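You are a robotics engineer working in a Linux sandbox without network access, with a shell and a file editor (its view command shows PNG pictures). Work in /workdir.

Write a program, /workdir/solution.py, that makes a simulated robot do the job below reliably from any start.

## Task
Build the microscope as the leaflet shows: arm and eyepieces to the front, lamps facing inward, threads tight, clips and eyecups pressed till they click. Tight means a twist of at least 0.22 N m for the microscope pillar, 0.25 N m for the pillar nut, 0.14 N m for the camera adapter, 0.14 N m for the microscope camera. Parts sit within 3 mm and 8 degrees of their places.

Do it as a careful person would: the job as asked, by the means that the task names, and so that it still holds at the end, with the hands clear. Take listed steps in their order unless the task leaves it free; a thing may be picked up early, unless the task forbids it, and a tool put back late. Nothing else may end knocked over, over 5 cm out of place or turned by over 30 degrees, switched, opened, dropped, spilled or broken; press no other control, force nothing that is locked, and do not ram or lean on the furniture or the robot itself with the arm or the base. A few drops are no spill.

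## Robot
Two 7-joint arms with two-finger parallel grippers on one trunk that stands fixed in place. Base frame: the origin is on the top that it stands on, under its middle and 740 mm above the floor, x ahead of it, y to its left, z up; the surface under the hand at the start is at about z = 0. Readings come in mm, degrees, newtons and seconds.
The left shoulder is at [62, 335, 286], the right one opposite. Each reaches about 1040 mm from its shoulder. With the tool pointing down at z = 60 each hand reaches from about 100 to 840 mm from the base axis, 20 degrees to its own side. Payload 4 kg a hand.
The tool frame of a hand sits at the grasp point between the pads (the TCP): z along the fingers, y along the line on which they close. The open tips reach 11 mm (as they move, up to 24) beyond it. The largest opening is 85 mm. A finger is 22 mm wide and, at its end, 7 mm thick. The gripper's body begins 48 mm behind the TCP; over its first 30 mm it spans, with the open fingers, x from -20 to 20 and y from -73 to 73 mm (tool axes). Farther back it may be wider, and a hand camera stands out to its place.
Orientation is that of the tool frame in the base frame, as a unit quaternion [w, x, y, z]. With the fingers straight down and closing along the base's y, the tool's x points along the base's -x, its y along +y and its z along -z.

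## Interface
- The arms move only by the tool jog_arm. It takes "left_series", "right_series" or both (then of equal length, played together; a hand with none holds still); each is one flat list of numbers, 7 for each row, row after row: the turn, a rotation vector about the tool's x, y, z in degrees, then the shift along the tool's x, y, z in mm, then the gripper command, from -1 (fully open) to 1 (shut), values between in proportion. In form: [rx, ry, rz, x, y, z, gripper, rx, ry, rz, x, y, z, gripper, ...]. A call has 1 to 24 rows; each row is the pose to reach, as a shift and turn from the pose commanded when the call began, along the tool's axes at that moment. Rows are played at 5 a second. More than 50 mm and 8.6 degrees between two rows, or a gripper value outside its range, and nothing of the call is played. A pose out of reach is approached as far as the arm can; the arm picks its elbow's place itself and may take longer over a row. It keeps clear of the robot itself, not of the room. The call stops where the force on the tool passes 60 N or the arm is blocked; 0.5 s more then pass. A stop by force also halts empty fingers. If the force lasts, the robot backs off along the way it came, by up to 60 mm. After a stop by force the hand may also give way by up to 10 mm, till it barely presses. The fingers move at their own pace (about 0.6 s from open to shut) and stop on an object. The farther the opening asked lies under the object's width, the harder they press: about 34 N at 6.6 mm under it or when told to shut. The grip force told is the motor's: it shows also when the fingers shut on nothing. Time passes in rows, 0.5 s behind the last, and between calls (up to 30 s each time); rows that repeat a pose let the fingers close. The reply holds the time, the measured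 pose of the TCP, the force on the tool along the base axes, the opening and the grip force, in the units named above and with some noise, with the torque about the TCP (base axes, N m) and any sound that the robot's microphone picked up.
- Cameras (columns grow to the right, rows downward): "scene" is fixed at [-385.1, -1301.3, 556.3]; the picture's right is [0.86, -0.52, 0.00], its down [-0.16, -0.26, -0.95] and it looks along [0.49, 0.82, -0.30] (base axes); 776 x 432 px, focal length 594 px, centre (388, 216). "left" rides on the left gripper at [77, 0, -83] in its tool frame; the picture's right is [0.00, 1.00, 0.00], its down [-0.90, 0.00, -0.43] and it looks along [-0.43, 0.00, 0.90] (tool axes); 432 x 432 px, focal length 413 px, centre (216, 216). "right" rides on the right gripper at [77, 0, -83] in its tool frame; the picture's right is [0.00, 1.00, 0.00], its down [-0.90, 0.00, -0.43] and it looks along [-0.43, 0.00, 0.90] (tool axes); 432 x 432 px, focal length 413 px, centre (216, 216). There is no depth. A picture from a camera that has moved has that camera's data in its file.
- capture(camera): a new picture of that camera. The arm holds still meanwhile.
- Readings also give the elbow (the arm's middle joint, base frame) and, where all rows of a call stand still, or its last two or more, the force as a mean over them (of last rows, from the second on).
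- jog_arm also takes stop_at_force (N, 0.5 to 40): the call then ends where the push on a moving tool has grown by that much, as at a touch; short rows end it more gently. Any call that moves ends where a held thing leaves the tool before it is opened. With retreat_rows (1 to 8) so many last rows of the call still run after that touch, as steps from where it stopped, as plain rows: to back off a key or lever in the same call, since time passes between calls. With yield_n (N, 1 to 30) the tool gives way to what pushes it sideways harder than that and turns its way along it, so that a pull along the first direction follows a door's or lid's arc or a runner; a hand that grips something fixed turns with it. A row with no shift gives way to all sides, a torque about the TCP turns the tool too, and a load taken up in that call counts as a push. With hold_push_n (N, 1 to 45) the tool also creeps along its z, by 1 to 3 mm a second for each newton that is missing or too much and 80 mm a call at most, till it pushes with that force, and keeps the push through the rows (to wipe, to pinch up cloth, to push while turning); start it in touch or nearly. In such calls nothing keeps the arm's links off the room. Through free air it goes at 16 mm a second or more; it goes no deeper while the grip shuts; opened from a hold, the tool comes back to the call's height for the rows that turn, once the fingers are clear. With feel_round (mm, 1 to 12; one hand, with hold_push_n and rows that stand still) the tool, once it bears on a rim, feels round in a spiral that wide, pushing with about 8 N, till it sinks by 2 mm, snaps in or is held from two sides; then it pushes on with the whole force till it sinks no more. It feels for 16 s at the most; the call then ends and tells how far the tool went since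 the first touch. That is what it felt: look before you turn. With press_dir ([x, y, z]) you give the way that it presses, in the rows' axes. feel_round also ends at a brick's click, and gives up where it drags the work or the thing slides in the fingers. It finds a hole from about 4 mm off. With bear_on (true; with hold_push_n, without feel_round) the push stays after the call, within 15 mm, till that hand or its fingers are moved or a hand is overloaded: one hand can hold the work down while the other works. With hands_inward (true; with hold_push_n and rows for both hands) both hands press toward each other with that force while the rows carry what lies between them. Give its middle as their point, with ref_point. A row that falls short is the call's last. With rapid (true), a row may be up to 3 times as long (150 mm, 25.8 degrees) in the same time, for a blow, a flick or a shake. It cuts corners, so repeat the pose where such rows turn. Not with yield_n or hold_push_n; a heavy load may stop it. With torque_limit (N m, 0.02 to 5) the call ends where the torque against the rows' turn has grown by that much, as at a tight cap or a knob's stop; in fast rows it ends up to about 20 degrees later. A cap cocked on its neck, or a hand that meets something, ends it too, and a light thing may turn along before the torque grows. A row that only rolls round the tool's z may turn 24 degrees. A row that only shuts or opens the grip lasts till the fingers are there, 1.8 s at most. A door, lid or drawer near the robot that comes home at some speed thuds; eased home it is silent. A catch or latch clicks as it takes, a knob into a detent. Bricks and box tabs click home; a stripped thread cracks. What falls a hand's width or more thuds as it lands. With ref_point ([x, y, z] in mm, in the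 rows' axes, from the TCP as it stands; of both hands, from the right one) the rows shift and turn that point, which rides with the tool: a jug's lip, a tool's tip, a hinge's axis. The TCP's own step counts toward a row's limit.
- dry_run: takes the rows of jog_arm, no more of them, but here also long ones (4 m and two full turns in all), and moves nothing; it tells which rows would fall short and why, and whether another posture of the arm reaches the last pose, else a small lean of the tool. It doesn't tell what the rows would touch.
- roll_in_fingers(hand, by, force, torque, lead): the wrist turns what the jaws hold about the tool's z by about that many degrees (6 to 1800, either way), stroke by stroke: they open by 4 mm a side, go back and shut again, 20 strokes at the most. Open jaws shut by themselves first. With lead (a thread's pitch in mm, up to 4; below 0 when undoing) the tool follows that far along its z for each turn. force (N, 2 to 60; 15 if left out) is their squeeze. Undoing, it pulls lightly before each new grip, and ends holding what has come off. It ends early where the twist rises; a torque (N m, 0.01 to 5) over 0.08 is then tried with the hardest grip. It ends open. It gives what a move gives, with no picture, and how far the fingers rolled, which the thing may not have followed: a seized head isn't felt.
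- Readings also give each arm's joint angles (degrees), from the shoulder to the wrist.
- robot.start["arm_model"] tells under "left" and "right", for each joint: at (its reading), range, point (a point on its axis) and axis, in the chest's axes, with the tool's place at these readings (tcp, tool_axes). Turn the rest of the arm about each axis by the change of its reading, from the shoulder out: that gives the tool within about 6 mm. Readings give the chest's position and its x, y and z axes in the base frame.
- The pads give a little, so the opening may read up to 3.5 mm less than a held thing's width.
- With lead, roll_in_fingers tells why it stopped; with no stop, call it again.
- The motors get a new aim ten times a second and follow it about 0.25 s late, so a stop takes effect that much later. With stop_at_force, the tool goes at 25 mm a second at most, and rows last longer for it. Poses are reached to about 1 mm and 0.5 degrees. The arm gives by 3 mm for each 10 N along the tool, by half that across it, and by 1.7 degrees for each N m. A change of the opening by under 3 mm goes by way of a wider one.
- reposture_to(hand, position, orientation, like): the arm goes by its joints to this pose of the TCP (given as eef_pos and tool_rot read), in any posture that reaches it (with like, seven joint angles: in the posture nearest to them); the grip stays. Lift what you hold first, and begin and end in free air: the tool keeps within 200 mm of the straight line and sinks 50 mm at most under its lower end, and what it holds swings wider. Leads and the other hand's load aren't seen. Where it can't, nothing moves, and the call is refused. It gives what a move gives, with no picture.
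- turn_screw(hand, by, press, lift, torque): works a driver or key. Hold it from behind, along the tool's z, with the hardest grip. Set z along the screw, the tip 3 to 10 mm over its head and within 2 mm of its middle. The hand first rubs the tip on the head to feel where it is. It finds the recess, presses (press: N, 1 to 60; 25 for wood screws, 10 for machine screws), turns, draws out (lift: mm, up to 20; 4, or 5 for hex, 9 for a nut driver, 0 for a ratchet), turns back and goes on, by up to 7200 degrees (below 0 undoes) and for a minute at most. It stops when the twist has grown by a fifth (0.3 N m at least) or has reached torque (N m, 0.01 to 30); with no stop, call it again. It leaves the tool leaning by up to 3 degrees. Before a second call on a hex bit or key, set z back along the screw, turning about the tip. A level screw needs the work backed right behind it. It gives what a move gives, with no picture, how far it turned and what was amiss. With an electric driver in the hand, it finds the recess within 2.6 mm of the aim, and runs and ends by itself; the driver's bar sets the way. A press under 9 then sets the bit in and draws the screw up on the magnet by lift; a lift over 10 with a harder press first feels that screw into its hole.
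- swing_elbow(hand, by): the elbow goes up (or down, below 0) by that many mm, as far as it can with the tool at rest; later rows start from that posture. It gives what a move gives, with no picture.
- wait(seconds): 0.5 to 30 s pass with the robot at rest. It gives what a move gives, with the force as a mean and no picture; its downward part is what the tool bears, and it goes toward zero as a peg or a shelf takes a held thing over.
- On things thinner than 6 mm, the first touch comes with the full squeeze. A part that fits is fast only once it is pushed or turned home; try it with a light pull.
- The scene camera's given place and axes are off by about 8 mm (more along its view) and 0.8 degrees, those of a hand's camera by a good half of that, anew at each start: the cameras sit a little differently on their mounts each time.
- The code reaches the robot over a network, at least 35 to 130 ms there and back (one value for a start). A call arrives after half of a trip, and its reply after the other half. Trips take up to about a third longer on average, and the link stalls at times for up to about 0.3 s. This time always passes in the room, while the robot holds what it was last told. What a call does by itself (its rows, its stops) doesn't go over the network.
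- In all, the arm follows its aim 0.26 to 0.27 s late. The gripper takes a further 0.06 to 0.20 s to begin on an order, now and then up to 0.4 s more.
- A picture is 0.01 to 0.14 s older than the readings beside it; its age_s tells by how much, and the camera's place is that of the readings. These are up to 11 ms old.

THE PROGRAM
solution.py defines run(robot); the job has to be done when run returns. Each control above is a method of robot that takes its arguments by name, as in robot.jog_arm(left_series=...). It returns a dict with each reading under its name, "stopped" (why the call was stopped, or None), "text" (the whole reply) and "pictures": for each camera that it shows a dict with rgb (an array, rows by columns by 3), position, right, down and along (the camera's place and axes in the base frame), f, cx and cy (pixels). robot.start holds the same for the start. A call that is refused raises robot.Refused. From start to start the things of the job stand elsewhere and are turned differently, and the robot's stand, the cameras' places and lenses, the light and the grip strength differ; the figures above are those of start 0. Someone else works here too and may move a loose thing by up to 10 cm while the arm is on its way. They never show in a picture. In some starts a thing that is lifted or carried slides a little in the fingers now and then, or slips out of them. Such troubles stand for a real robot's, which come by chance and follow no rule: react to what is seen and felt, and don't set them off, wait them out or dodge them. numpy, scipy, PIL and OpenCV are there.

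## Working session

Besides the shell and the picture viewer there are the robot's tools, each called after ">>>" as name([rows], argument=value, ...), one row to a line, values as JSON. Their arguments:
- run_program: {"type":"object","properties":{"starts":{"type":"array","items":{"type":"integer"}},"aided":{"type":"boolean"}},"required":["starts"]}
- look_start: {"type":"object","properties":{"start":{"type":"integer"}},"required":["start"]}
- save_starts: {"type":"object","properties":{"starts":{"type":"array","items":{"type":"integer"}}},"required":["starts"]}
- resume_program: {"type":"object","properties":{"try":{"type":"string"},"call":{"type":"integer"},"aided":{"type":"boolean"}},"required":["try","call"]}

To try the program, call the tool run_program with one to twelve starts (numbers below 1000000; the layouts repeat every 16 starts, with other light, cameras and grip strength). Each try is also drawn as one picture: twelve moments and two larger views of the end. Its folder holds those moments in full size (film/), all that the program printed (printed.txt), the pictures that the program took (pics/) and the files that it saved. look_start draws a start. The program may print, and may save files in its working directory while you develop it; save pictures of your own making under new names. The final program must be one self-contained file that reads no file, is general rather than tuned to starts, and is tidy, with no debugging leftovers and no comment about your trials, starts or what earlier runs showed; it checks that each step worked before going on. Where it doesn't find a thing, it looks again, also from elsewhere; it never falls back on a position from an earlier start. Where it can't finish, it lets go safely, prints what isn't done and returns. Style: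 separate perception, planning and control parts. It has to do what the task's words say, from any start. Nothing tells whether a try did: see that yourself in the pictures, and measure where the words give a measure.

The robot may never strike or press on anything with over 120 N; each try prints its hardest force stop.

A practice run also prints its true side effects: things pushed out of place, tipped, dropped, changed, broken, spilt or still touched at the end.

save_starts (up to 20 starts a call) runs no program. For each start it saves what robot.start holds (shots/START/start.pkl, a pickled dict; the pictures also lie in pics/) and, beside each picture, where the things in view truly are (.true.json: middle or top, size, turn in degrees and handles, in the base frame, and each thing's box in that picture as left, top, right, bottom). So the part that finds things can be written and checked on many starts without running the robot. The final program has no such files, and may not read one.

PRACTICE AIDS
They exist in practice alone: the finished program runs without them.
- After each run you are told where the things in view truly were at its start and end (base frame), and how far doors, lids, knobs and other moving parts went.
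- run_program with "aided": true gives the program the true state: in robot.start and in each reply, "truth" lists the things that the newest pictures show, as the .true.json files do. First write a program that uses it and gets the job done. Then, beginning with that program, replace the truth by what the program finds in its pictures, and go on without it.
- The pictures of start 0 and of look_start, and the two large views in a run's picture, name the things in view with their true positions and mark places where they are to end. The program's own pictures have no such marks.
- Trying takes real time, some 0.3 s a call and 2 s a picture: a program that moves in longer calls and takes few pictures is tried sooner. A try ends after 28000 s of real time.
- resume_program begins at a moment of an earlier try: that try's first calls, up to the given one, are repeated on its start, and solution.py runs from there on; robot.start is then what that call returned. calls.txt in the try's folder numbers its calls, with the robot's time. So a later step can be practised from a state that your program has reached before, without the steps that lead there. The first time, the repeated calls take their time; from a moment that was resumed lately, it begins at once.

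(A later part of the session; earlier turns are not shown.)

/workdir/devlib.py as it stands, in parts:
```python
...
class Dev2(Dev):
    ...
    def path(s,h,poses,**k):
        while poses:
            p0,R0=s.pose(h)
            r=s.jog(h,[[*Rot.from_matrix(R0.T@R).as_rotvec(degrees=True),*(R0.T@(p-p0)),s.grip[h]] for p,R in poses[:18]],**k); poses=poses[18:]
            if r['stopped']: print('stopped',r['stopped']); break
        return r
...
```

>>> run_program(starts=[133,134,135,137,139,140,141,142,143,144,145,146])

```text
start 133: the program ran to its end; ended at 2121 s after 1472 calls; force stops 0; side effects: none; picture: runs/041_start133/film.png
truly, at the start (base frame, mm): microscope base middle [347.0, -354.0, 21.0], turned -92.0 degrees; stage disc middle [212.0, -55.0, 16.0], turned -126.0 degrees; side lamp middle [373.0, -47.0, 45.0], turned -91.0 degrees; side lamp middle [443.0, -49.0, 45.0], turned -91.0 degrees; riser sleeve middle [300.0, -542.0, 52.0], turned -91.0 degrees; focus arm middle [397.0, -199.0, 30.0], turned -90.0 degrees; pillar collar middle [566.0, -177.0, 10.0], turned 102.0 degrees; zoom body middle [133.0, -502.0, 50.0], turned 149.0 degrees; viewing head middle [393.0, -539.0, 40.0], turned 178.0 degrees; relay lens middle [267.0, -490.0, 13.0], turned 62.0 degrees; eyepiece middle [227.0, -553.0, 26.0], turned -101.0 degrees; eyepiece middle [188.0, -624.0, 26.0], turned -126.0 degrees; stage clip middle [174.0, -112.0, 17.0], turned -126.0 degrees; stage clip middle [176.0, -145.0, 9.0], turned 54.0 degrees; microscope pillar middle [588.0, -51.0, 106.0], turned 36.0 degrees; pillar nut middle [161.0, -358.0, 10.0], turned 137.0 degrees
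truly, at the end (base frame, mm): microscope base middle [347.0, -354.0, 21.0], turned -92.0 degrees; stage disc middle [327.0, -354.0, 24.0], turned -158.0 degrees; side lamp middle [329.0, -297.0, 61.0], turned -92.0 degrees; side lamp middle [325.0, -410.0, 61.0], turned 88.0 degrees; riser sleeve middle [421.0, -357.0, 88.0], turned 103.0 degrees; focus arm middle [371.0, -356.0, 170.0], turned -91.0 degrees; pillar collar middle [422.0, -357.0, 210.0], turned 41.0 degrees; zoom body middle [327.0, -354.0, 158.0], turned -156.0 degrees; viewing head middle [312.0, -354.0, 237.0], turned -91.0 degrees; eyepiece middle [276.0, -384.0, 268.0], turned 172.0 degrees; stage clip middle [355.0, -333.0, 31.0], turned -91.0 degrees; stage clip middle [354.0, -377.0, 31.0], turned -91.0 degrees; microscope pillar middle [422.0, -357.0, 126.0], turned -92.0 degrees; pillar nut middle [422.0, -357.0, 230.0], turned 109.0 degrees; camera adapter middle [337.0, -354.0, 275.0], turned 131.0 degrees; microscope camera middle [337.0, -354.0, 314.0], turned 92.0 degrees
The microscope is built.

start 134: the program ran to its end; ended at 2332 s after 1775 calls; force stops 0; side effects: none; picture: runs/041_start134/film.png
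truly, at the start (base frame, mm): microscope base middle [363.0, -15.0, 21.0], turned -91.0 degrees; stage disc middle [214.0, 316.0, 16.0], turned -71.0 degrees; side lamp middle [469.0, 264.0, 45.0], turned -92.0 degrees; side lamp middle [539.0, 261.0, 45.0], turned -92.0 degrees; riser sleeve middle [268.0, 144.0, 52.0], turned 59.0 degrees; focus arm middle [393.0, 146.0, 30.0], turned -93.0 degrees; pillar collar middle [118.0, 48.0, 10.0], turned -37.0 degrees; zoom body middle [144.0, -42.0, 50.0], turned 143.0 degrees; viewing head middle [381.0, -181.0, 40.0], turned -91.0 degrees; relay lens middle [135.0, -178.0, 13.0], turned -97.0 degrees; eyepiece middle [237.0, -336.0, 26.0], turned -71.0 degrees; stage clip middle [251.0, 212.0, 17.0], turned -71.0 degrees; microscope pillar middle [520.0, 165.0, 106.0], turned 62.0 degrees; pillar nut middle [345.0, 243.0, 10.0], turned -114.0 degrees; camera adapter middle [471.0, -172.0, 22.0], turned 21.0 degrees; microscope camera middle [484.0, -314.0, 23.0], turned -175.0 degrees
truly, at the end (base frame, mm): microscope base middle [363.0, -15.0, 21.0], turned -91.0 degrees; stage disc middle [343.0, -15.0, 24.0], turned -102.0 degrees; side lamp middle [344.0, 41.0, 61.0], turned -91.0 degrees; side lamp middle [343.0, -71.0, 61.0], turned 89.0 degrees; focus arm middle [387.0, -15.0, 170.0], turned -92.0 degrees; pillar collar middle [438.0, -16.0, 210.0], turned -99.0 degrees; zoom body middle [344.0, -13.0, 158.0], turned -159.0 degrees; viewing head middle [329.0, -13.0, 237.0], turned -91.0 degrees; eyepiece middle [294.0, 19.0, 268.0], turned -131.0 degrees; eyepiece middle [293.0, -44.0, 268.0], turned -105.0 degrees; stage clip middle [371.0, -37.0, 31.0], turned -91.0 degrees; microscope pillar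 middle [438.0, -16.0, 126.0], turned -5.0 degrees; pillar nut middle [438.0, -16.0, 230.0], turned -172.0 degrees; camera adapter middle [353.0, -13.0, 275.0], turned 86.0 degrees; microscope camera middle [353.0, -13.0, 314.0], turned -177.0 degrees; eyecup middle [274.0, 19.0, 288.0], turned -125.0 degrees
The microscope is built.

start 135: the program ran to its end; ended at 2256 s after 1653 calls; force stops 0; side effects: none; picture: runs/041_start135/film.png
truly, at the start (base frame, mm): microscope base middle [288.0, -416.0, 21.0], turned -90.0 degrees; side lamp middle [363.0, -142.0, 45.0], turned -90.0 degrees; side lamp middle [433.0, -142.0, 45.0], turned -90.0 degrees; riser sleeve middle [433.0, -472.0, 52.0], turned -81.0 degrees; focus arm middle [355.0, -252.0, 30.0], turned -88.0 degrees; pillar collar middle [547.0, -88.0, 10.0], turned -93.0 degrees; zoom body middle [377.0, -774.0, 50.0], turned -39.0 degrees; viewing head middle [300.0, -575.0, 40.0], turned -85.0 degrees; relay lens middle [422.0, -685.0, 13.0], turned -124.0 degrees; eyepiece middle [184.0, -542.0, 26.0], turned -114.0 degrees; eyepiece middle [188.0, -652.0, 26.0], turned -61.0 degrees; stage clip middle [122.0, -166.0, 17.0], turned -63.0 degrees; stage clip middle [177.0, -232.0, 5.0], turned 68.0 degrees; microscope pillar middle [447.0, -362.0, 106.0], turned -82.0 degrees; pillar nut middle [522.0, -168.0, 10.0], turned -157.0 degrees; camera adapter middle [36.0, -480.0, 22.0], turned -13.0 degrees
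truly, at the end (base frame, mm): microscope base middle [288.0, -416.0, 21.0], turned -90.0 degrees; stage disc middle [268.0, -416.0, 24.0], turned -19.0 degrees; side lamp middle [269.0, -360.0, 61.0], turned -90.0 degrees; side lamp middle [269.0, -472.0, 61.0], turned 90.0 degrees; riser sleeve middle [363.0, -416.0, 88.0], turned -66.0 degrees; focus arm middle [313.0, -416.0, 170.0], turned -90.0 degrees; pillar collar middle [364.0, -416.0, 210.0], turned -94.0 degrees; zoom body middle [269.0, -416.0, 158.0], turned 50.0 degrees; viewing head middle [254.0, -416.0, 237.0], turned -90.0 degrees; eyepiece middle [219.0, -447.0, 268.0], turned -150.0 degrees; stage clip middle [296.0, -394.0, 31.0], turned -90.0 degrees; stage clip middle [296.0, -438.0, 31.0], turned -90.0 degrees; microscope pillar middle [363.0, -416.0, 126.0], turned -73.0 degrees; pillar nut middle [363.0, -416.0, 230.0], turned 177.0 degrees; camera adapter middle [279.0, -416.0, 275.0], turned 88.0 degrees; microscope camera middle [279.0, -416.0, 314.0], turned 2.0 degrees
Trying to fit the second clip: the fingers missed the clip.
Trying to fit the second clip: the clip is not where it seemed to be.
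The microscope is built.

start 137: the program ran to its end; ended at 2397 s after 1715 calls; force stops 0; side effects: none; picture: runs/041_start137/film.png
truly, at the start (base frame, mm): microscope base middle [151.0, -173.0, 21.0], turned 91.0 degrees; stage disc middle [230.0, 109.0, 16.0], turned -86.0 degrees; side lamp middle [421.0, 109.0, 13.0], turned 77.0 degrees; side lamp middle [445.0, 121.0, 45.0], turned -82.0 degrees; riser sleeve middle [338.0, -276.0, 52.0], turned 3.0 degrees; focus arm middle [395.0, -62.0, 30.0], turned -84.0 degrees; pillar collar middle [562.0, -71.0, 10.0], turned -12.0 degrees; zoom body middle [171.0, -503.0, 50.0], turned -40.0 degrees; viewing head middle [355.0, -383.0, 40.0], turned -66.0 degrees; relay lens middle [454.0, -324.0, 13.0], turned -86.0 degrees; eyepiece middle [185.0, -418.0, 26.0], turned -113.0 degrees; eyepiece middle [252.0, -400.0, 26.0], turned -92.0 degrees; stage clip middle [236.0, 41.0, 17.0], turned -86.0 degrees; stage clip middle [254.0, -6.0, 17.0], turned -14.0 degrees; microscope pillar middle [404.0, -220.0, 106.0], turned -88.0 degrees; pillar nut middle [563.0, 74.0, 10.0], turned -118.0 degrees
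truly, at the end (base frame, mm): microscope base middle [151.0, -172.0, 21.0], turned 91.0 degrees; stage disc middle [170.0, -172.0, 24.0], turned -115.0 degrees; side lamp middle [170.0, -116.0, 61.0], turned -89.0 degrees; side lamp middle [172.0, -228.0, 61.0], turned 91.0 degrees; focus arm middle [127.0, -172.0, 170.0], turned 92.0 degrees; pillar collar middle [76.0, -174.0, 210.0], turned -71.0 degrees; zoom body middle [171.0, -170.0, 158.0], turned 37.0 degrees; viewing head middle [187.0, -170.0, 237.0], turned 91.0 degrees; eyepiece middle [221.0, -138.0, 268.0], turned -14.0 degrees; eyepiece middle [222.0, -200.0, 268.0], turned -54.0 degrees; stage clip middle [143.0, -195.0, 31.0], turned 91.0 degrees; pillar nut middle [76.0, -174.0, 230.0], turned -143.0 degrees; camera adapter middle [162.0, -170.0, 275.0], turned 108.0 degrees; microscope camera middle [162.0, -170.0, 314.0], turned -176.0 degrees; eyecup middle [242.0, -200.0, 288.0], turned -102.0 degrees; eyecup middle [241.0, -138.0, 288.0], turned -49.0 degrees
Trying to fit the pillar: the pillar does not get tight.
Trying to fit the collar: the fingers missed the collar.
The microscope is built.

start 139: the program ran to its end; ended at 2135 s after 1514 calls; force stops 0; side effects: none; picture: runs/041_start139/film.png
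truly, at the start (base frame, mm): microscope base middle [338.0, -16.0, 21.0], turned -90.0 degrees; stage disc middle [141.0, 234.0, 16.0], turned -78.0 degrees; side lamp middle [450.0, 262.0, 45.0], turned -91.0 degrees; side lamp middle [520.0, 261.0, 45.0], turned -91.0 degrees; riser sleeve middle [585.0, 152.0, 52.0], turned -143.0 degrees; focus arm middle [430.0, 144.0, 30.0], turned -89.0 degrees; pillar collar middle [135.0, -83.0, 10.0], turned 34.0 degrees; zoom body middle [101.0, 45.0, 50.0], turned 72.0 degrees; viewing head middle [382.0, -176.0, 40.0], turned -90.0 degrees; relay lens middle [332.0, -361.0, 13.0], turned -167.0 degrees; eyepiece middle [222.0, -148.0, 26.0], turned -114.0 degrees; eyepiece middle [233.0, -316.0, 26.0], turned -77.0 degrees; stage clip middle [156.0, 168.0, 17.0], turned -78.0 degrees; stage clip middle [165.0, 126.0, 17.0], turned -78.0 degrees; microscope pillar middle [485.0, -209.0, 106.0], turned -33.0 degrees; pillar nut middle [369.0, 351.0, 10.0], turned -138.0 degrees
truly, at the end (base frame, mm): microscope base middle [338.0, -16.0, 21.0], turned -90.0 degrees; stage disc middle [319.0, -16.0, 24.0], turned -139.0 degrees; side lamp middle [319.0, -72.0, 61.0], turned 90.0 degrees; side lamp middle [318.0, 41.0, 61.0], turned -90.0 degrees; riser sleeve middle [413.0, -16.0, 88.0], turned -165.0 degrees; focus arm middle [362.0, -14.0, 170.0], turned -92.0 degrees; pillar collar middle [413.0, -15.0, 210.0], turned 147.0 degrees; zoom body middle [318.0, -12.0, 158.0], turned 41.0 degrees; viewing head middle [303.0, -12.0, 237.0], turned -90.0 degrees; eyepiece middle [268.0, 19.0, 268.0], turned -135.0 degrees; eyepiece middle [268.0, -43.0, 268.0], turned -106.0 degrees; stage clip middle [346.0,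 -37.0, 31.0], turned -91.0 degrees; stage clip middle [346.0, 6.0, 31.0], turned -90.0 degrees; microscope pillar middle [413.0, -15.0, 126.0], turned 108.0 degrees; pillar nut middle [413.0, -15.0, 230.0], turned -171.0 degrees; camera adapter middle [328.0, -12.0, 275.0], turned -41.0 degrees
The microscope is built.

start 140: the program ran to its end; ended at 2418 s after 1789 calls; force stops 0; side effects: none; picture: runs/041_start140/film.png
truly, at the start (base frame, mm): microscope base middle [319.0, -21.0, 21.0], turned -90.0 degrees; stage disc middle [205.0, 230.0, 16.0], turned -79.0 degrees; side lamp middle [401.0, 261.0, 45.0], turned -88.0 degrees; side lamp middle [413.0, 300.0, 13.0], turned -134.0 degrees; riser sleeve middle [468.0, -116.0, 52.0], turned -150.0 degrees; focus arm middle [386.0, 140.0, 30.0], turned -95.0 degrees; pillar collar middle [325.0, 265.0, 10.0], turned 157.0 degrees; zoom body middle [98.0, -162.0, 50.0], turned -105.0 degrees; viewing head middle [381.0, -175.0, 40.0], turned -89.0 degrees; eyepiece middle [204.0, -206.0, 26.0], turned -59.0 degrees; eyepiece middle [261.0, -274.0, 26.0], turned -177.0 degrees; stage clip middle [219.0, 164.0, 17.0], turned -79.0 degrees; microscope pillar middle [463.0, 40.0, 106.0], turned -87.0 degrees; pillar nut middle [618.0, 271.0, 10.0], turned 129.0 degrees; camera adapter middle [471.0, -224.0, 22.0], turned 49.0 degrees; microscope camera middle [370.0, -352.0, 23.0], turned -88.0 degrees
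truly, at the end (base frame, mm): microscope base middle [319.0, -21.0, 21.0], turned -90.0 degrees; stage disc middle [298.0, -20.0, 24.0], turned -107.0 degrees; side lamp middle [298.0, 36.0, 61.0], turned -90.0 degrees; side lamp middle [299.0, -77.0, 61.0], turned 90.0 degrees; riser sleeve middle [394.0, -20.0, 88.0], turned -125.0 degrees; focus arm middle [343.0, -19.0, 170.0], turned -91.0 degrees; pillar collar middle [394.0, -20.0, 210.0], turned 121.0 degrees; zoom body middle [300.0, -19.0, 158.0], turned -91.0 degrees; viewing head middle [284.0, -19.0, 237.0], turned -90.0 degrees; eyepiece middle [249.0, 12.0, 268.0], turned -108.0 degrees; eyepiece middle [250.0, -50.0, 268.0], turned 144.0 degrees; stage clip middle [327.0, 2.0, 31.0], turned -91.0 degrees; stage clip middle [327.0, -43.0, 31.0], turned -90.0 degrees; microscope pillar middle [394.0, -20.0, 126.0], turned -170.0 degrees; pillar nut middle [394.0, -20.0, 230.0], turned -67.0 degrees; camera adapter middle [309.0, -19.0, 275.0], turned 105.0 degrees
Trying to fit the stage disc: the disc has slipped out of the fingers.
The sleeve has slid in the fingers by 4 mm and 1 degrees.
The microscope is built.

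start 141: the program ran to its end; ended at 3346 s after 2443 calls; force stops 0; side effects: none; picture: runs/041_start141/film.png
truly, at the start (base frame, mm): microscope base middle [166.0, -570.0, 21.0], turned 107.0 degrees; stage disc middle [170.0, -207.0, 16.0], turned -52.0 degrees; side lamp middle [375.0, -220.0, 45.0], turned -79.0 degrees; side lamp middle [417.0, -204.0, 13.0], turned -12.0 degrees; riser sleeve middle [589.0, -372.0, 52.0], turned -141.0 degrees; focus arm middle [445.0, -375.0, 30.0], turned -95.0 degrees; pillar collar middle [567.0, -161.0, 10.0], turned -51.0 degrees; zoom body middle [317.0, -858.0, 50.0], turned 159.0 degrees; viewing head middle [440.0, -678.0, 40.0], turned -155.0 degrees; relay lens middle [237.0, -721.0, 13.0], turned -22.0 degrees; eyepiece middle [337.0, -723.0, 26.0], turned -121.0 degrees; eyepiece middle [197.0, -785.0, 26.0], turned -95.0 degrees; stage clip middle [214.0, -259.0, 17.0], turned -52.0 degrees; stage clip middle [268.0, -318.0, 5.0], turned 50.0 degrees; microscope pillar middle [405.0, -531.0, 106.0], turned -26.0 degrees; pillar nut middle [586.0, -281.0, 10.0], turned -165.0 degrees
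truly, at the end (base frame, mm): microscope base middle [165.0, -570.0, 21.0], turned 107.0 degrees; stage disc middle [185.0, -565.0, 24.0], turned -124.0 degrees; side lamp middle [200.0, -619.0, 61.0], turned 107.0 degrees; side lamp middle [168.0, -511.0, 61.0], turned -73.0 degrees; riser sleeve middle [93.0, -592.0, 88.0], turned 109.0 degrees; focus arm middle [143.0, -579.0, 170.0], turned 105.0 degrees; pillar collar middle [93.0, -592.0, 210.0], turned 125.0 degrees; zoom body middle [185.0, -567.0, 158.0], turned 158.0 degrees; viewing head middle [200.0, -563.0, 237.0], turned 106.0 degrees; eyepiece middle [242.0, -583.0, 268.0], turned -109.0 degrees; eyepiece middle [225.0, -524.0, 268.0], turned -46.0 degrees; stage clip middle [164.0, -594.0, 31.0], turned 107.0 degrees; stage clip middle [151.0, -552.0, 31.0], turned 107.0 degrees; microscope pillar middle [93.0, -592.0, 126.0], turned -139.0 degrees; pillar nut middle [93.0, -592.0, 230.0], turned -30.0 degrees; camera adapter middle [176.0, -570.0, 275.0], turned 76.0 degrees
The lamp has slid in the fingers by 7 mm and 2 degrees.
Trying to fit the first lamp: the lamp does not come to its seat.
A look is left out: the right arm fell short of its goal.
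A look is left out: the right arm fell short of its goal.
A look is left out: the right arm fell short of its goal.
The lamp has slid in the fingers by 3 mm and 7 degrees.
A look is left out: the right arm fell short of its goal.
Trying to fit the second lamp: the lamp could not be handed on.
Trying to fit the first eyepiece: the eyepiece has slipped out of the fingers.
The microscope is built.

start 142: the program ran to its end; ended at 2173 s after 1511 calls; force stops 0; side effects: none; picture: runs/041_start142/film.png
truly, at the start (base frame, mm): microscope base middle [288.0, -316.0, 21.0], turned -90.0 degrees; stage disc middle [108.0, 6.0, 16.0], turned -96.0 degrees; side lamp middle [389.0, -1.0, 45.0], turned -99.0 degrees; riser sleeve middle [433.0, -398.0, 52.0], turned 86.0 degrees; focus arm middle [364.0, -157.0, 30.0], turned -90.0 degrees; pillar collar middle [473.0, -44.0, 10.0], turned -156.0 degrees; zoom body middle [127.0, -425.0, 50.0], turned 111.0 degrees; viewing head middle [379.0, -497.0, 40.0], turned -178.0 degrees; relay lens middle [258.0, -626.0, 13.0], turned 13.0 degrees; eyepiece middle [168.0, -511.0, 26.0], turned -102.0 degrees; eyepiece middle [261.0, -520.0, 26.0], turned -60.0 degrees; stage clip middle [151.0, -57.0, 5.0], turned 158.0 degrees; stage clip middle [98.0, -104.0, 17.0], turned -96.0 degrees; microscope pillar middle [511.0, -165.0, 106.0], turned 34.0 degrees; camera adapter middle [-7.0, -477.0, 22.0], turned 14.0 degrees; microscope camera middle [419.0, -600.0, 23.0], turned -86.0 degrees
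truly, at the end (base frame, mm): microscope base middle [288.0, -316.0, 21.0], turned -90.0 degrees; stage disc middle [268.0, -315.0, 24.0], turned -80.0 degrees; side lamp middle [268.0, -372.0, 61.0], turned 90.0 degrees; side lamp middle [268.0, -260.0, 61.0], turned -90.0 degrees; riser sleeve middle [363.0, -315.0, 88.0], turned -80.0 degrees; focus arm middle [312.0, -315.0, 170.0], turned -90.0 degrees; pillar collar middle [363.0, -316.0, 210.0], turned -157.0 degrees; zoom body middle [268.0, -315.0, 158.0], turned -102.0 degrees; viewing head middle [252.0, -314.0, 237.0], turned -91.0 degrees; eyepiece middle [217.0, -344.0, 268.0], turned -66.0 degrees; eyepiece middle [218.0, -282.0, 268.0], turned 92.0 degrees; stage clip middle [296.0, -338.0, 31.0], turned -89.0 degrees; stage clip middle [296.0, -294.0, 31.0], turned -90.0 degrees; microscope pillar middle [363.0, -316.0, 126.0], turned 43.0 degrees; pillar nut middle [363.0, -316.0, 230.0], turned -160.0 degrees; camera adapter middle [277.0, -315.0, 275.0], turned 21.0 degrees
The zoom has slid in the fingers by 3 mm and 1 degrees.
The adapter has slid in the fingers by 2 mm and 1 degrees.
The camera has slid in the fingers by 7 mm and 1 degrees.
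The eyepiece has slid in the fingers by 3 mm and 3 degrees.
The microscope is built.

start 143: the program ran to its end; ended at 2592 s after 2027 calls; force stops 0; side effects: none; picture: runs/041_start143/film.png
truly, at the start (base frame, mm): microscope base middle [350.0, -15.0, 21.0], turned -92.0 degrees; stage disc middle [257.0, 237.0, 16.0], turned -88.0 degrees; side lamp middle [359.0, 301.0, 45.0], turned -81.0 degrees; side lamp middle [428.0, 312.0, 45.0], turned -81.0 degrees; riser sleeve middle [520.0, 150.0, 52.0], turned -75.0 degrees; focus arm middle [397.0, 150.0, 30.0], turned -91.0 degrees; pillar collar middle [567.0, 277.0, 10.0], turned 166.0 degrees; zoom body middle [94.0, -164.0, 50.0], turned -65.0 degrees; viewing head middle [337.0, -183.0, 40.0], turned -107.0 degrees; relay lens middle [274.0, -292.0, 13.0], turned -70.0 degrees; eyepiece middle [239.0, -153.0, 26.0], turned -67.0 degrees; eyepiece middle [204.0, -305.0, 26.0], turned -166.0 degrees; stage clip middle [262.0, 169.0, 17.0], turned -88.0 degrees; stage clip middle [264.0, 127.0, 17.0], turned -88.0 degrees; microscope pillar middle [177.0, -67.0, 106.0], turned -115.0 degrees; pillar nut middle [125.0, 212.0, 10.0], turned -89.0 degrees
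truly, at the end (base frame, mm): microscope base middle [351.0, -14.0, 21.0], turned -92.0 degrees; stage disc middle [331.0, -13.0, 24.0], turned -105.0 degrees; side lamp middle [329.0, -70.0, 61.0], turned 88.0 degrees; side lamp middle [333.0, 43.0, 61.0], turned -92.0 degrees; riser sleeve middle [426.0, -17.0, 88.0], turned -101.0 degrees; focus arm middle [375.0, -12.0, 170.0], turned -95.0 degrees; pillar collar middle [426.0, -18.0, 210.0], turned -137.0 degrees; zoom body middle [332.0, -8.0, 158.0], turned -55.0 degrees; viewing head middle [316.0, -8.0, 237.0], turned -91.0 degrees; eyepiece middle [280.0, -39.0, 268.0], turned -111.0 degrees; eyepiece middle [282.0, 23.0, 268.0], turned 140.0 degrees; stage clip middle [358.0, -36.0, 31.0], turned -93.0 degrees; stage clip middle [360.0, 8.0, 31.0], turned -95.0 degrees; microscope pillar middle [426.0, -17.0, 126.0], turned -81.0 degrees; pillar nut middle [426.0, -17.0, 230.0], turned 71.0 degrees; camera adapter middle [341.0, -9.0, 275.0], turned -126.0 degrees
The pillar has slid in the fingers by 2 mm and 2 degrees.
Trying to fit the pillar: the pillar does not come to its seat.
Trying to fit the collar: the fingers missed the collar.
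Trying to fit the pillar nut: the part has slipped out of the fingers.
The head has slid in the fingers by 4 mm and 1 degrees.
The eyecup has slid in the fingers by 5 mm and 0 degrees.
The microscope is built.

start 144: the program ran to its end; ended at 2279 s after 1673 calls; force stops 0; side effects: none; picture: runs/041_start144/film.png
truly, at the start (base frame, mm): microscope base middle [381.0, -108.0, 21.0], turned -87.0 degrees; side lamp middle [359.0, 208.0, 45.0], turned -82.0 degrees; side lamp middle [425.0, 214.0, 13.0], turned 79.0 degrees; riser sleeve middle [636.0, 32.0, 52.0], turned 0.0 degrees; focus arm middle [397.0, 51.0, 30.0], turned -90.0 degrees; zoom body middle [63.0, -160.0, 50.0], turned 108.0 degrees; viewing head middle [382.0, -269.0, 40.0], turned -90.0 degrees; relay lens middle [169.0, -416.0, 13.0], turned 135.0 degrees; eyepiece middle [275.0, -283.0, 26.0], turned -118.0 degrees; eyepiece middle [133.0, -260.0, 26.0], turned -60.0 degrees; microscope pillar middle [471.0, -252.0, 106.0], turned -134.0 degrees; pillar nut middle [658.0, 114.0, 10.0], turned 150.0 degrees; camera adapter middle [495.0, -368.0, 22.0], turned 89.0 degrees; microscope camera middle [175.0, -348.0, 23.0], turned 168.0 degrees; eyecup middle [298.0, -361.0, 9.0], turned -116.0 degrees; eyecup middle [391.0, -373.0, 9.0], turned -89.0 degrees
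truly, at the end (base frame, mm): microscope base middle [381.0, -108.0, 21.0], turned -87.0 degrees; stage disc middle [362.0, -108.0, 24.0], turned -151.0 degrees; side lamp middle [359.0, -53.0, 61.0], turned -87.0 degrees; side lamp middle [364.0, -165.0, 61.0], turned 93.0 degrees; riser sleeve middle [456.0, -104.0, 88.0], turned -15.0 degrees; focus arm middle [405.0, -105.0, 170.0], turned -89.0 degrees; pillar collar middle [457.0, -104.0, 210.0], turned 123.0 degrees; zoom body middle [362.0, -106.0, 158.0], turned 94.0 degrees; viewing head middle [346.0, -107.0, 237.0], turned -86.0 degrees; eyepiece middle [310.0, -79.0, 268.0], turned -148.0 degrees; eyepiece middle [314.0, -141.0, 268.0], turned -100.0 degrees; stage clip middle [388.0, -85.0, 31.0], turned -88.0 degrees; stage clip middle [390.0, -130.0, 31.0], turned -87.0 degrees; microscope pillar middle [456.0, -104.0, 126.0], turned -19.0 degrees; pillar nut middle [456.0, -104.0, 230.0], turned 111.0 degrees; camera adapter middle [371.0, -106.0, 275.0], turned -1.0 degrees
The microscope is built.

start 145: the program ran to its end; ended at 2126 s after 1583 calls; force stops 0; side effects: none; picture: runs/041_start145/film.png
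truly, at the start (base frame, mm): microscope base middle [288.0, -266.0, 21.0], turned -90.0 degrees; stage disc middle [124.0, 14.0, 16.0], turned -106.0 degrees; side lamp middle [363.0, 8.0, 45.0], turned -90.0 degrees; side lamp middle [433.0, 8.0, 45.0], turned -90.0 degrees; riser sleeve middle [446.0, -258.0, 52.0], turned 17.0 degrees; focus arm middle [391.0, -113.0, 30.0], turned -90.0 degrees; viewing head middle [338.0, -441.0, 40.0], turned 94.0 degrees; relay lens middle [228.0, -439.0, 13.0], turned 138.0 degrees; eyepiece middle [116.0, -439.0, 26.0], turned -63.0 degrees; eyepiece middle [209.0, -490.0, 26.0], turned -127.0 degrees; stage clip middle [107.0, -52.0, 17.0], turned -106.0 degrees; stage clip middle [95.0, -93.0, 17.0], turned -106.0 degrees; microscope pillar middle [518.0, -4.0, 106.0], turned 166.0 degrees; pillar nut middle [520.0, 63.0, 10.0], turned 172.0 degrees; camera adapter middle [266.0, -597.0, 22.0], turned -114.0 degrees; microscope camera middle [434.0, -508.0, 23.0], turned 15.0 degrees
truly, at the end (base frame, mm): microscope base middle [288.0, -266.0, 21.0], turned -90.0 degrees; stage disc middle [268.0, -266.0, 24.0], turned -92.0 degrees; side lamp middle [268.0, -322.0, 61.0], turned 90.0 degrees; side lamp middle [269.0, -209.0, 61.0], turned -90.0 degrees; riser sleeve middle [364.0, -266.0, 88.0], turned 17.0 degrees; focus arm middle [312.0, -265.0, 170.0], turned -90.0 degrees; pillar collar middle [363.0, -265.0, 210.0], turned -128.0 degrees; zoom body middle [269.0, -265.0, 158.0], turned -125.0 degrees; viewing head middle [253.0, -265.0, 237.0], turned -90.0 degrees; eyepiece middle [218.0, -296.0, 268.0], turned 63.0 degrees; eyepiece middle [218.0, -234.0, 268.0], turned -31.0 degrees; stage clip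 middle [296.0, -288.0, 31.0], turned -90.0 degrees; stage clip middle [296.0, -244.0, 31.0], turned -90.0 degrees; microscope pillar middle [363.0, -265.0, 126.0], turned 175.0 degrees; pillar nut middle [363.0, -265.0, 230.0], turned 145.0 degrees; camera adapter middle [278.0, -265.0, 275.0], turned -15.0 degrees
The microscope is built.

start 146: the program ran to its end; ended at 2170 s after 1550 calls; force stops 0; side effects: none; picture: runs/041_start146/film.png
truly, at the start (base frame, mm): microscope base middle [341.0, -9.0, 21.0], turned -89.0 degrees; stage disc middle [265.0, 267.0, 16.0], turned -95.0 degrees; side lamp middle [435.0, 263.0, 45.0], turned -92.0 degrees; side lamp middle [505.0, 261.0, 45.0], turned -92.0 degrees; riser sleeve middle [484.0, -243.0, 52.0], turned 107.0 degrees; focus arm middle [397.0, 151.0, 30.0], turned -90.0 degrees; pillar collar middle [340.0, 253.0, 10.0], turned -94.0 degrees; zoom body middle [148.0, 75.0, 50.0], turned -118.0 degrees; viewing head middle [342.0, -187.0, 40.0], turned 97.0 degrees; eyepiece middle [145.0, -172.0, 26.0], turned -83.0 degrees; eyepiece middle [245.0, -193.0, 26.0], turned -76.0 degrees; stage clip middle [261.0, 199.0, 17.0], turned -95.0 degrees; stage clip middle [257.0, 157.0, 17.0], turned -95.0 degrees; microscope pillar middle [631.0, 204.0, 106.0], turned -118.0 degrees; pillar nut middle [174.0, 237.0, 10.0], turned -15.0 degrees; camera adapter middle [326.0, -341.0, 22.0], turned -179.0 degrees
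truly, at the end (base frame, mm): microscope base middle [341.0, -9.0, 21.0], turned -89.0 degrees; stage disc middle [321.0, -10.0, 24.0], turned -109.0 degrees; side lamp middle [321.0, -66.0, 61.0], turned 91.0 degrees; side lamp middle [320.0, 47.0, 61.0], turned -89.0 degrees; riser sleeve middle [416.0, -8.0, 88.0], turned 106.0 degrees; focus arm middle [365.0, -9.0, 170.0], turned -90.0 degrees; pillar collar middle [416.0, -8.0, 210.0], turned -125.0 degrees; zoom body middle [321.0, -8.0, 158.0], turned -150.0 degrees; viewing head middle [306.0, -9.0, 237.0], turned -89.0 degrees; eyepiece middle [270.0, 22.0, 268.0], turned -95.0 degrees; eyepiece middle [272.0, -40.0, 268.0], turned -111.0 degrees; stage clip middle [348.0, 13.0, 31.0], turned -90.0 degrees; stage clip middle [349.0, -31.0, 31.0], turned -90.0 degrees; microscope pillar middle [416.0, -8.0, 126.0], turned -19.0 degrees; pillar nut middle [416.0, -8.0, 230.0], turned -88.0 degrees; camera adapter middle [331.0, -8.0, 275.0], turned -152.0 degrees
Trying to fit the first eyecup: the fingers missed the eyecup.
Trying to fit the first eyecup: the eyecup is not where it seemed to be.
The microscope is built.
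```

```bash
cd /workdir; cmp solution.py tmp/solution_run041.py && echo same; ls runs/041_start143 runs/041_start143/film; ls runs/041_start143/pics | tail -8; grep -n 'torque_limit' runs/041_start143/calls.txt | tail -4 | cut -c1-400; grep -ci snap runs/041_start143/calls.txt; tail -3 runs/041_start143/calls.txt | cut -c1-300
python3 - <<'E'
import cv2,glob,numpy as np
ims=[]
for r in sorted(glob.glob('/workdir/runs/041_*')):
    im=cv2.imread(r+'/film.png')[600:1000]; im=np.hstack([im[:,:640],im[:,760:1160]]); im=cv2.resize(im,None,fx=.75,fy=.75,interpolation=cv2.INTER_AREA); cv2.putText(im,r[-3:],(5,40),0,.8,(0,255,0),2); ims.append(im)
cv2.imwrite('/workdir/tmp/ends041.png',np.vstack([np.hstack(ims[i:i+2]) for i in range(0,12,2)]))
E
```

```text
same
runs/041_start143:
calls.txt
film
film.png
pics
printed.txt
solution.py

runs/041_start143/film:
00_0s.png
01_55s.png
02_151s.png
03_240s.png
04_368s.png
05_689s.png
06_849s.png
07_1167s.png
08_1442s.png
09_1779s.png
10_2424s.png
11_2592s.png
967_right.json
967_right.png
975_right.json
975_right.png
989_right.json
989_right.png
995_right.json
995_right.png
0
2025 2584.7 s capture
2026 2585.9 s dry_run
2027 2591.9 s jog_arm
```

View /workdir/tmp/ends041.png

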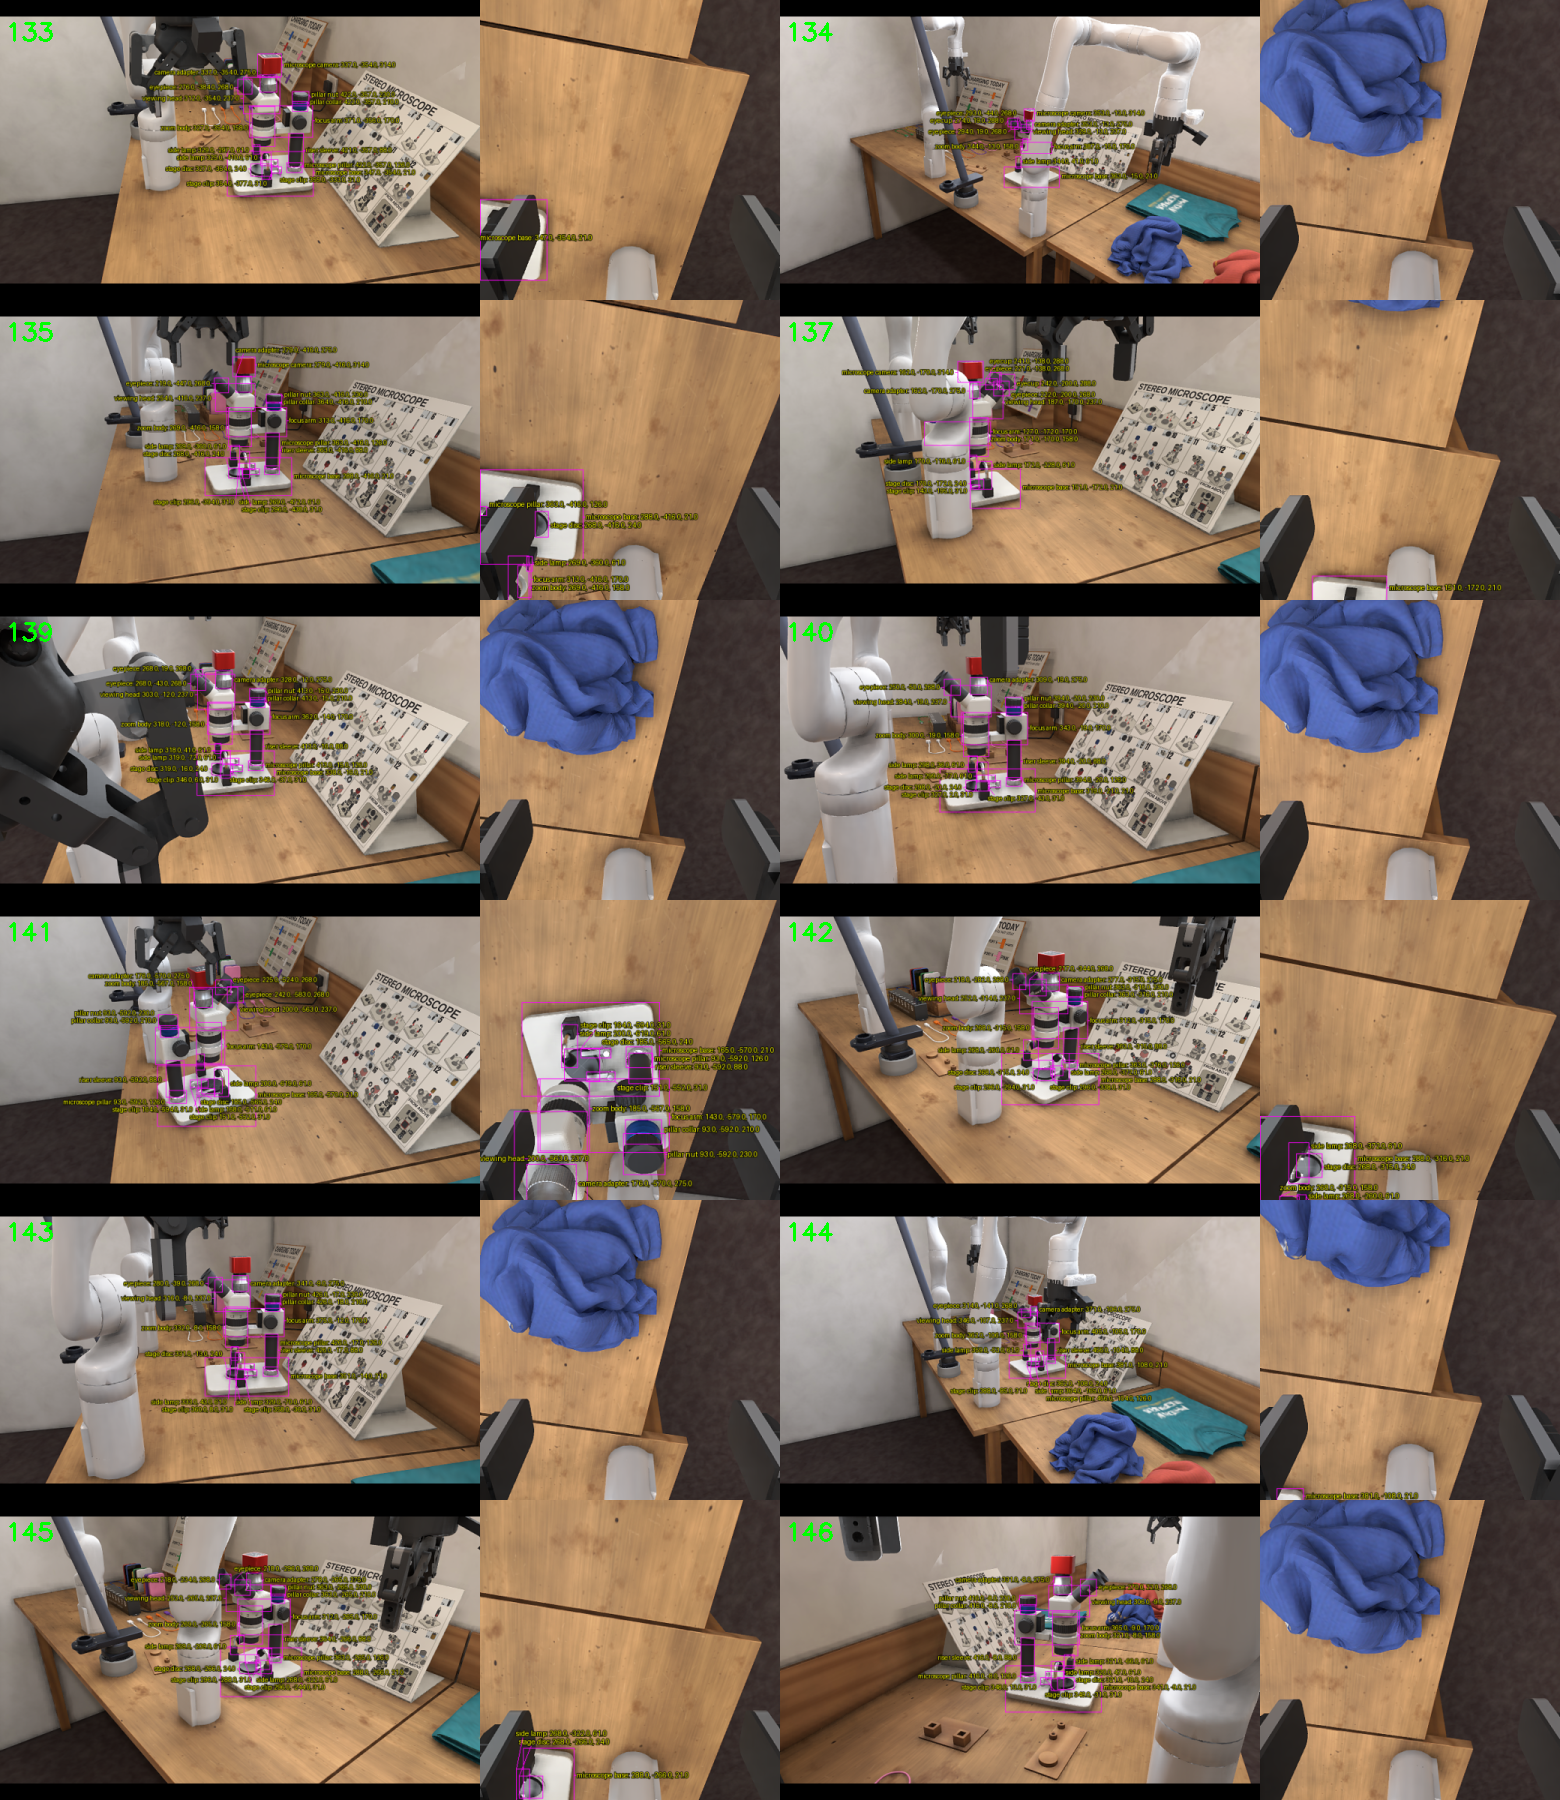

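```bash
cd /workdir; python3 - <<'E'
import cv2,glob,numpy as np,os
ims=[]
for r in sorted(glob.glob('/workdir/runs/041_*')):
    P=sorted(glob.glob(r+'/pics/*.png'),key=lambda p:int(os.path.basename(p).split('_')[0]))
    im=cv2.imread(P[-1]); im=(255*(im/255)**.7).astype(np.uint8); cv2.putText(im,r[-3:]+' '+os.path.basename(P[-1]),(5,25),0,.7,(0,255,0),2); ims.append(im)
cv2.imwrite('/workdir/tmp/cups041.png',np.vstack([np.hstack(ims[i:i+4]) for i in range(0,12,4)]))
E
for r in runs/03[789]* runs/040*; do echo $r $(grep -a 'skew focus arm' $r/log.txt | awk '{print $6}') $(grep -a twists $r/log.txt | awk '{print $5}'); done | awk 'NF>2'
grep -al . /dev/null; for r in runs/03[6789]* runs/040*; do awk -v r=$r '/===== make sure that the arm/{p=1} /===== make sure that the head/{p=0} p&&/swivel|skew|plan/{s=s"\n"$0; n++} END{if(n>1)print r,s}' $r/log.txt | cut -c1-140; done
```

```text
runs/037_start84 2.23 -0.50 0.01 0.25,
runs/037_start85 5.32 0.06 -0.19 0.25,
runs/037_start86 -3.06 0.35 -0.04 0.33,
runs/037_start87 1.58 -0.55 -0.56 0.25,
runs/037_start88 0.43 0.33,
runs/037_start89 -1.56 -0.36 0.60 0.33,
runs/037_start90 -0.04 -0.74 0.33,
runs/037_start92 -0.16 -0.27 np.float64(0.24998548005609197),
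runs/038_start101 -0.33 -0.91 0.33,
runs/038_start103 0.46 1.11 0.33,
runs/038_start104 0.60 0.66 0.33,
runs/038_start105 -0.50 0.17 0.33,
runs/038_start107 0.78 -0.37 0.33,
runs/038_start108 0.07 -0.77 0.33,
runs/038_start109 4.30 0.15 -1.81 0.25,
runs/038_start110 0.75 0.23 0.33,
runs/038_start97 1.03 0.36 0.25,
runs/038_start99 0.48 0.33,
runs/039_start111 0.64 -0.42 0.33,
runs/039_start113 0.61 0.40 0.33,
runs/039_start114 1.27 0.11 -1.40 0.25,
runs/039_start115 0.31 0.17 0.33,
runs/039_start116 -0.18 -0.39 0.25,
runs/039_start117 2.04 -0.82 -0.68 0.25,
runs/039_start118 -0.08 -1.33 0.33,
runs/039_start119 0.45 0.45 0.33,
runs/039_start122 5.18 -0.29 0.25,
runs/039_start125 4.85 -0.06 -1.91 0.25,
runs/040_start121 0.13 -0.74 0.33,
runs/040_start123 0.16 -1.91 0.33,
runs/040_start126 0.25 0.42 0.33,
runs/040_start127 0.11 -1.54 0.33,
runs/040_start128 0.20 -0.45 0.33,
runs/040_start129 0.31 -0.34 0.33,
runs/040_start130 0.02 -1.30 0.33,
runs/040_start131 0.11 0.08 0.33,
runs/040_start132 0.40 0.08 0.33,
runs/040_start136 4.33 -0.13 -0.32 0.25,
runs/040_start138 5.11 -0.46 -0.68 0.25,
```

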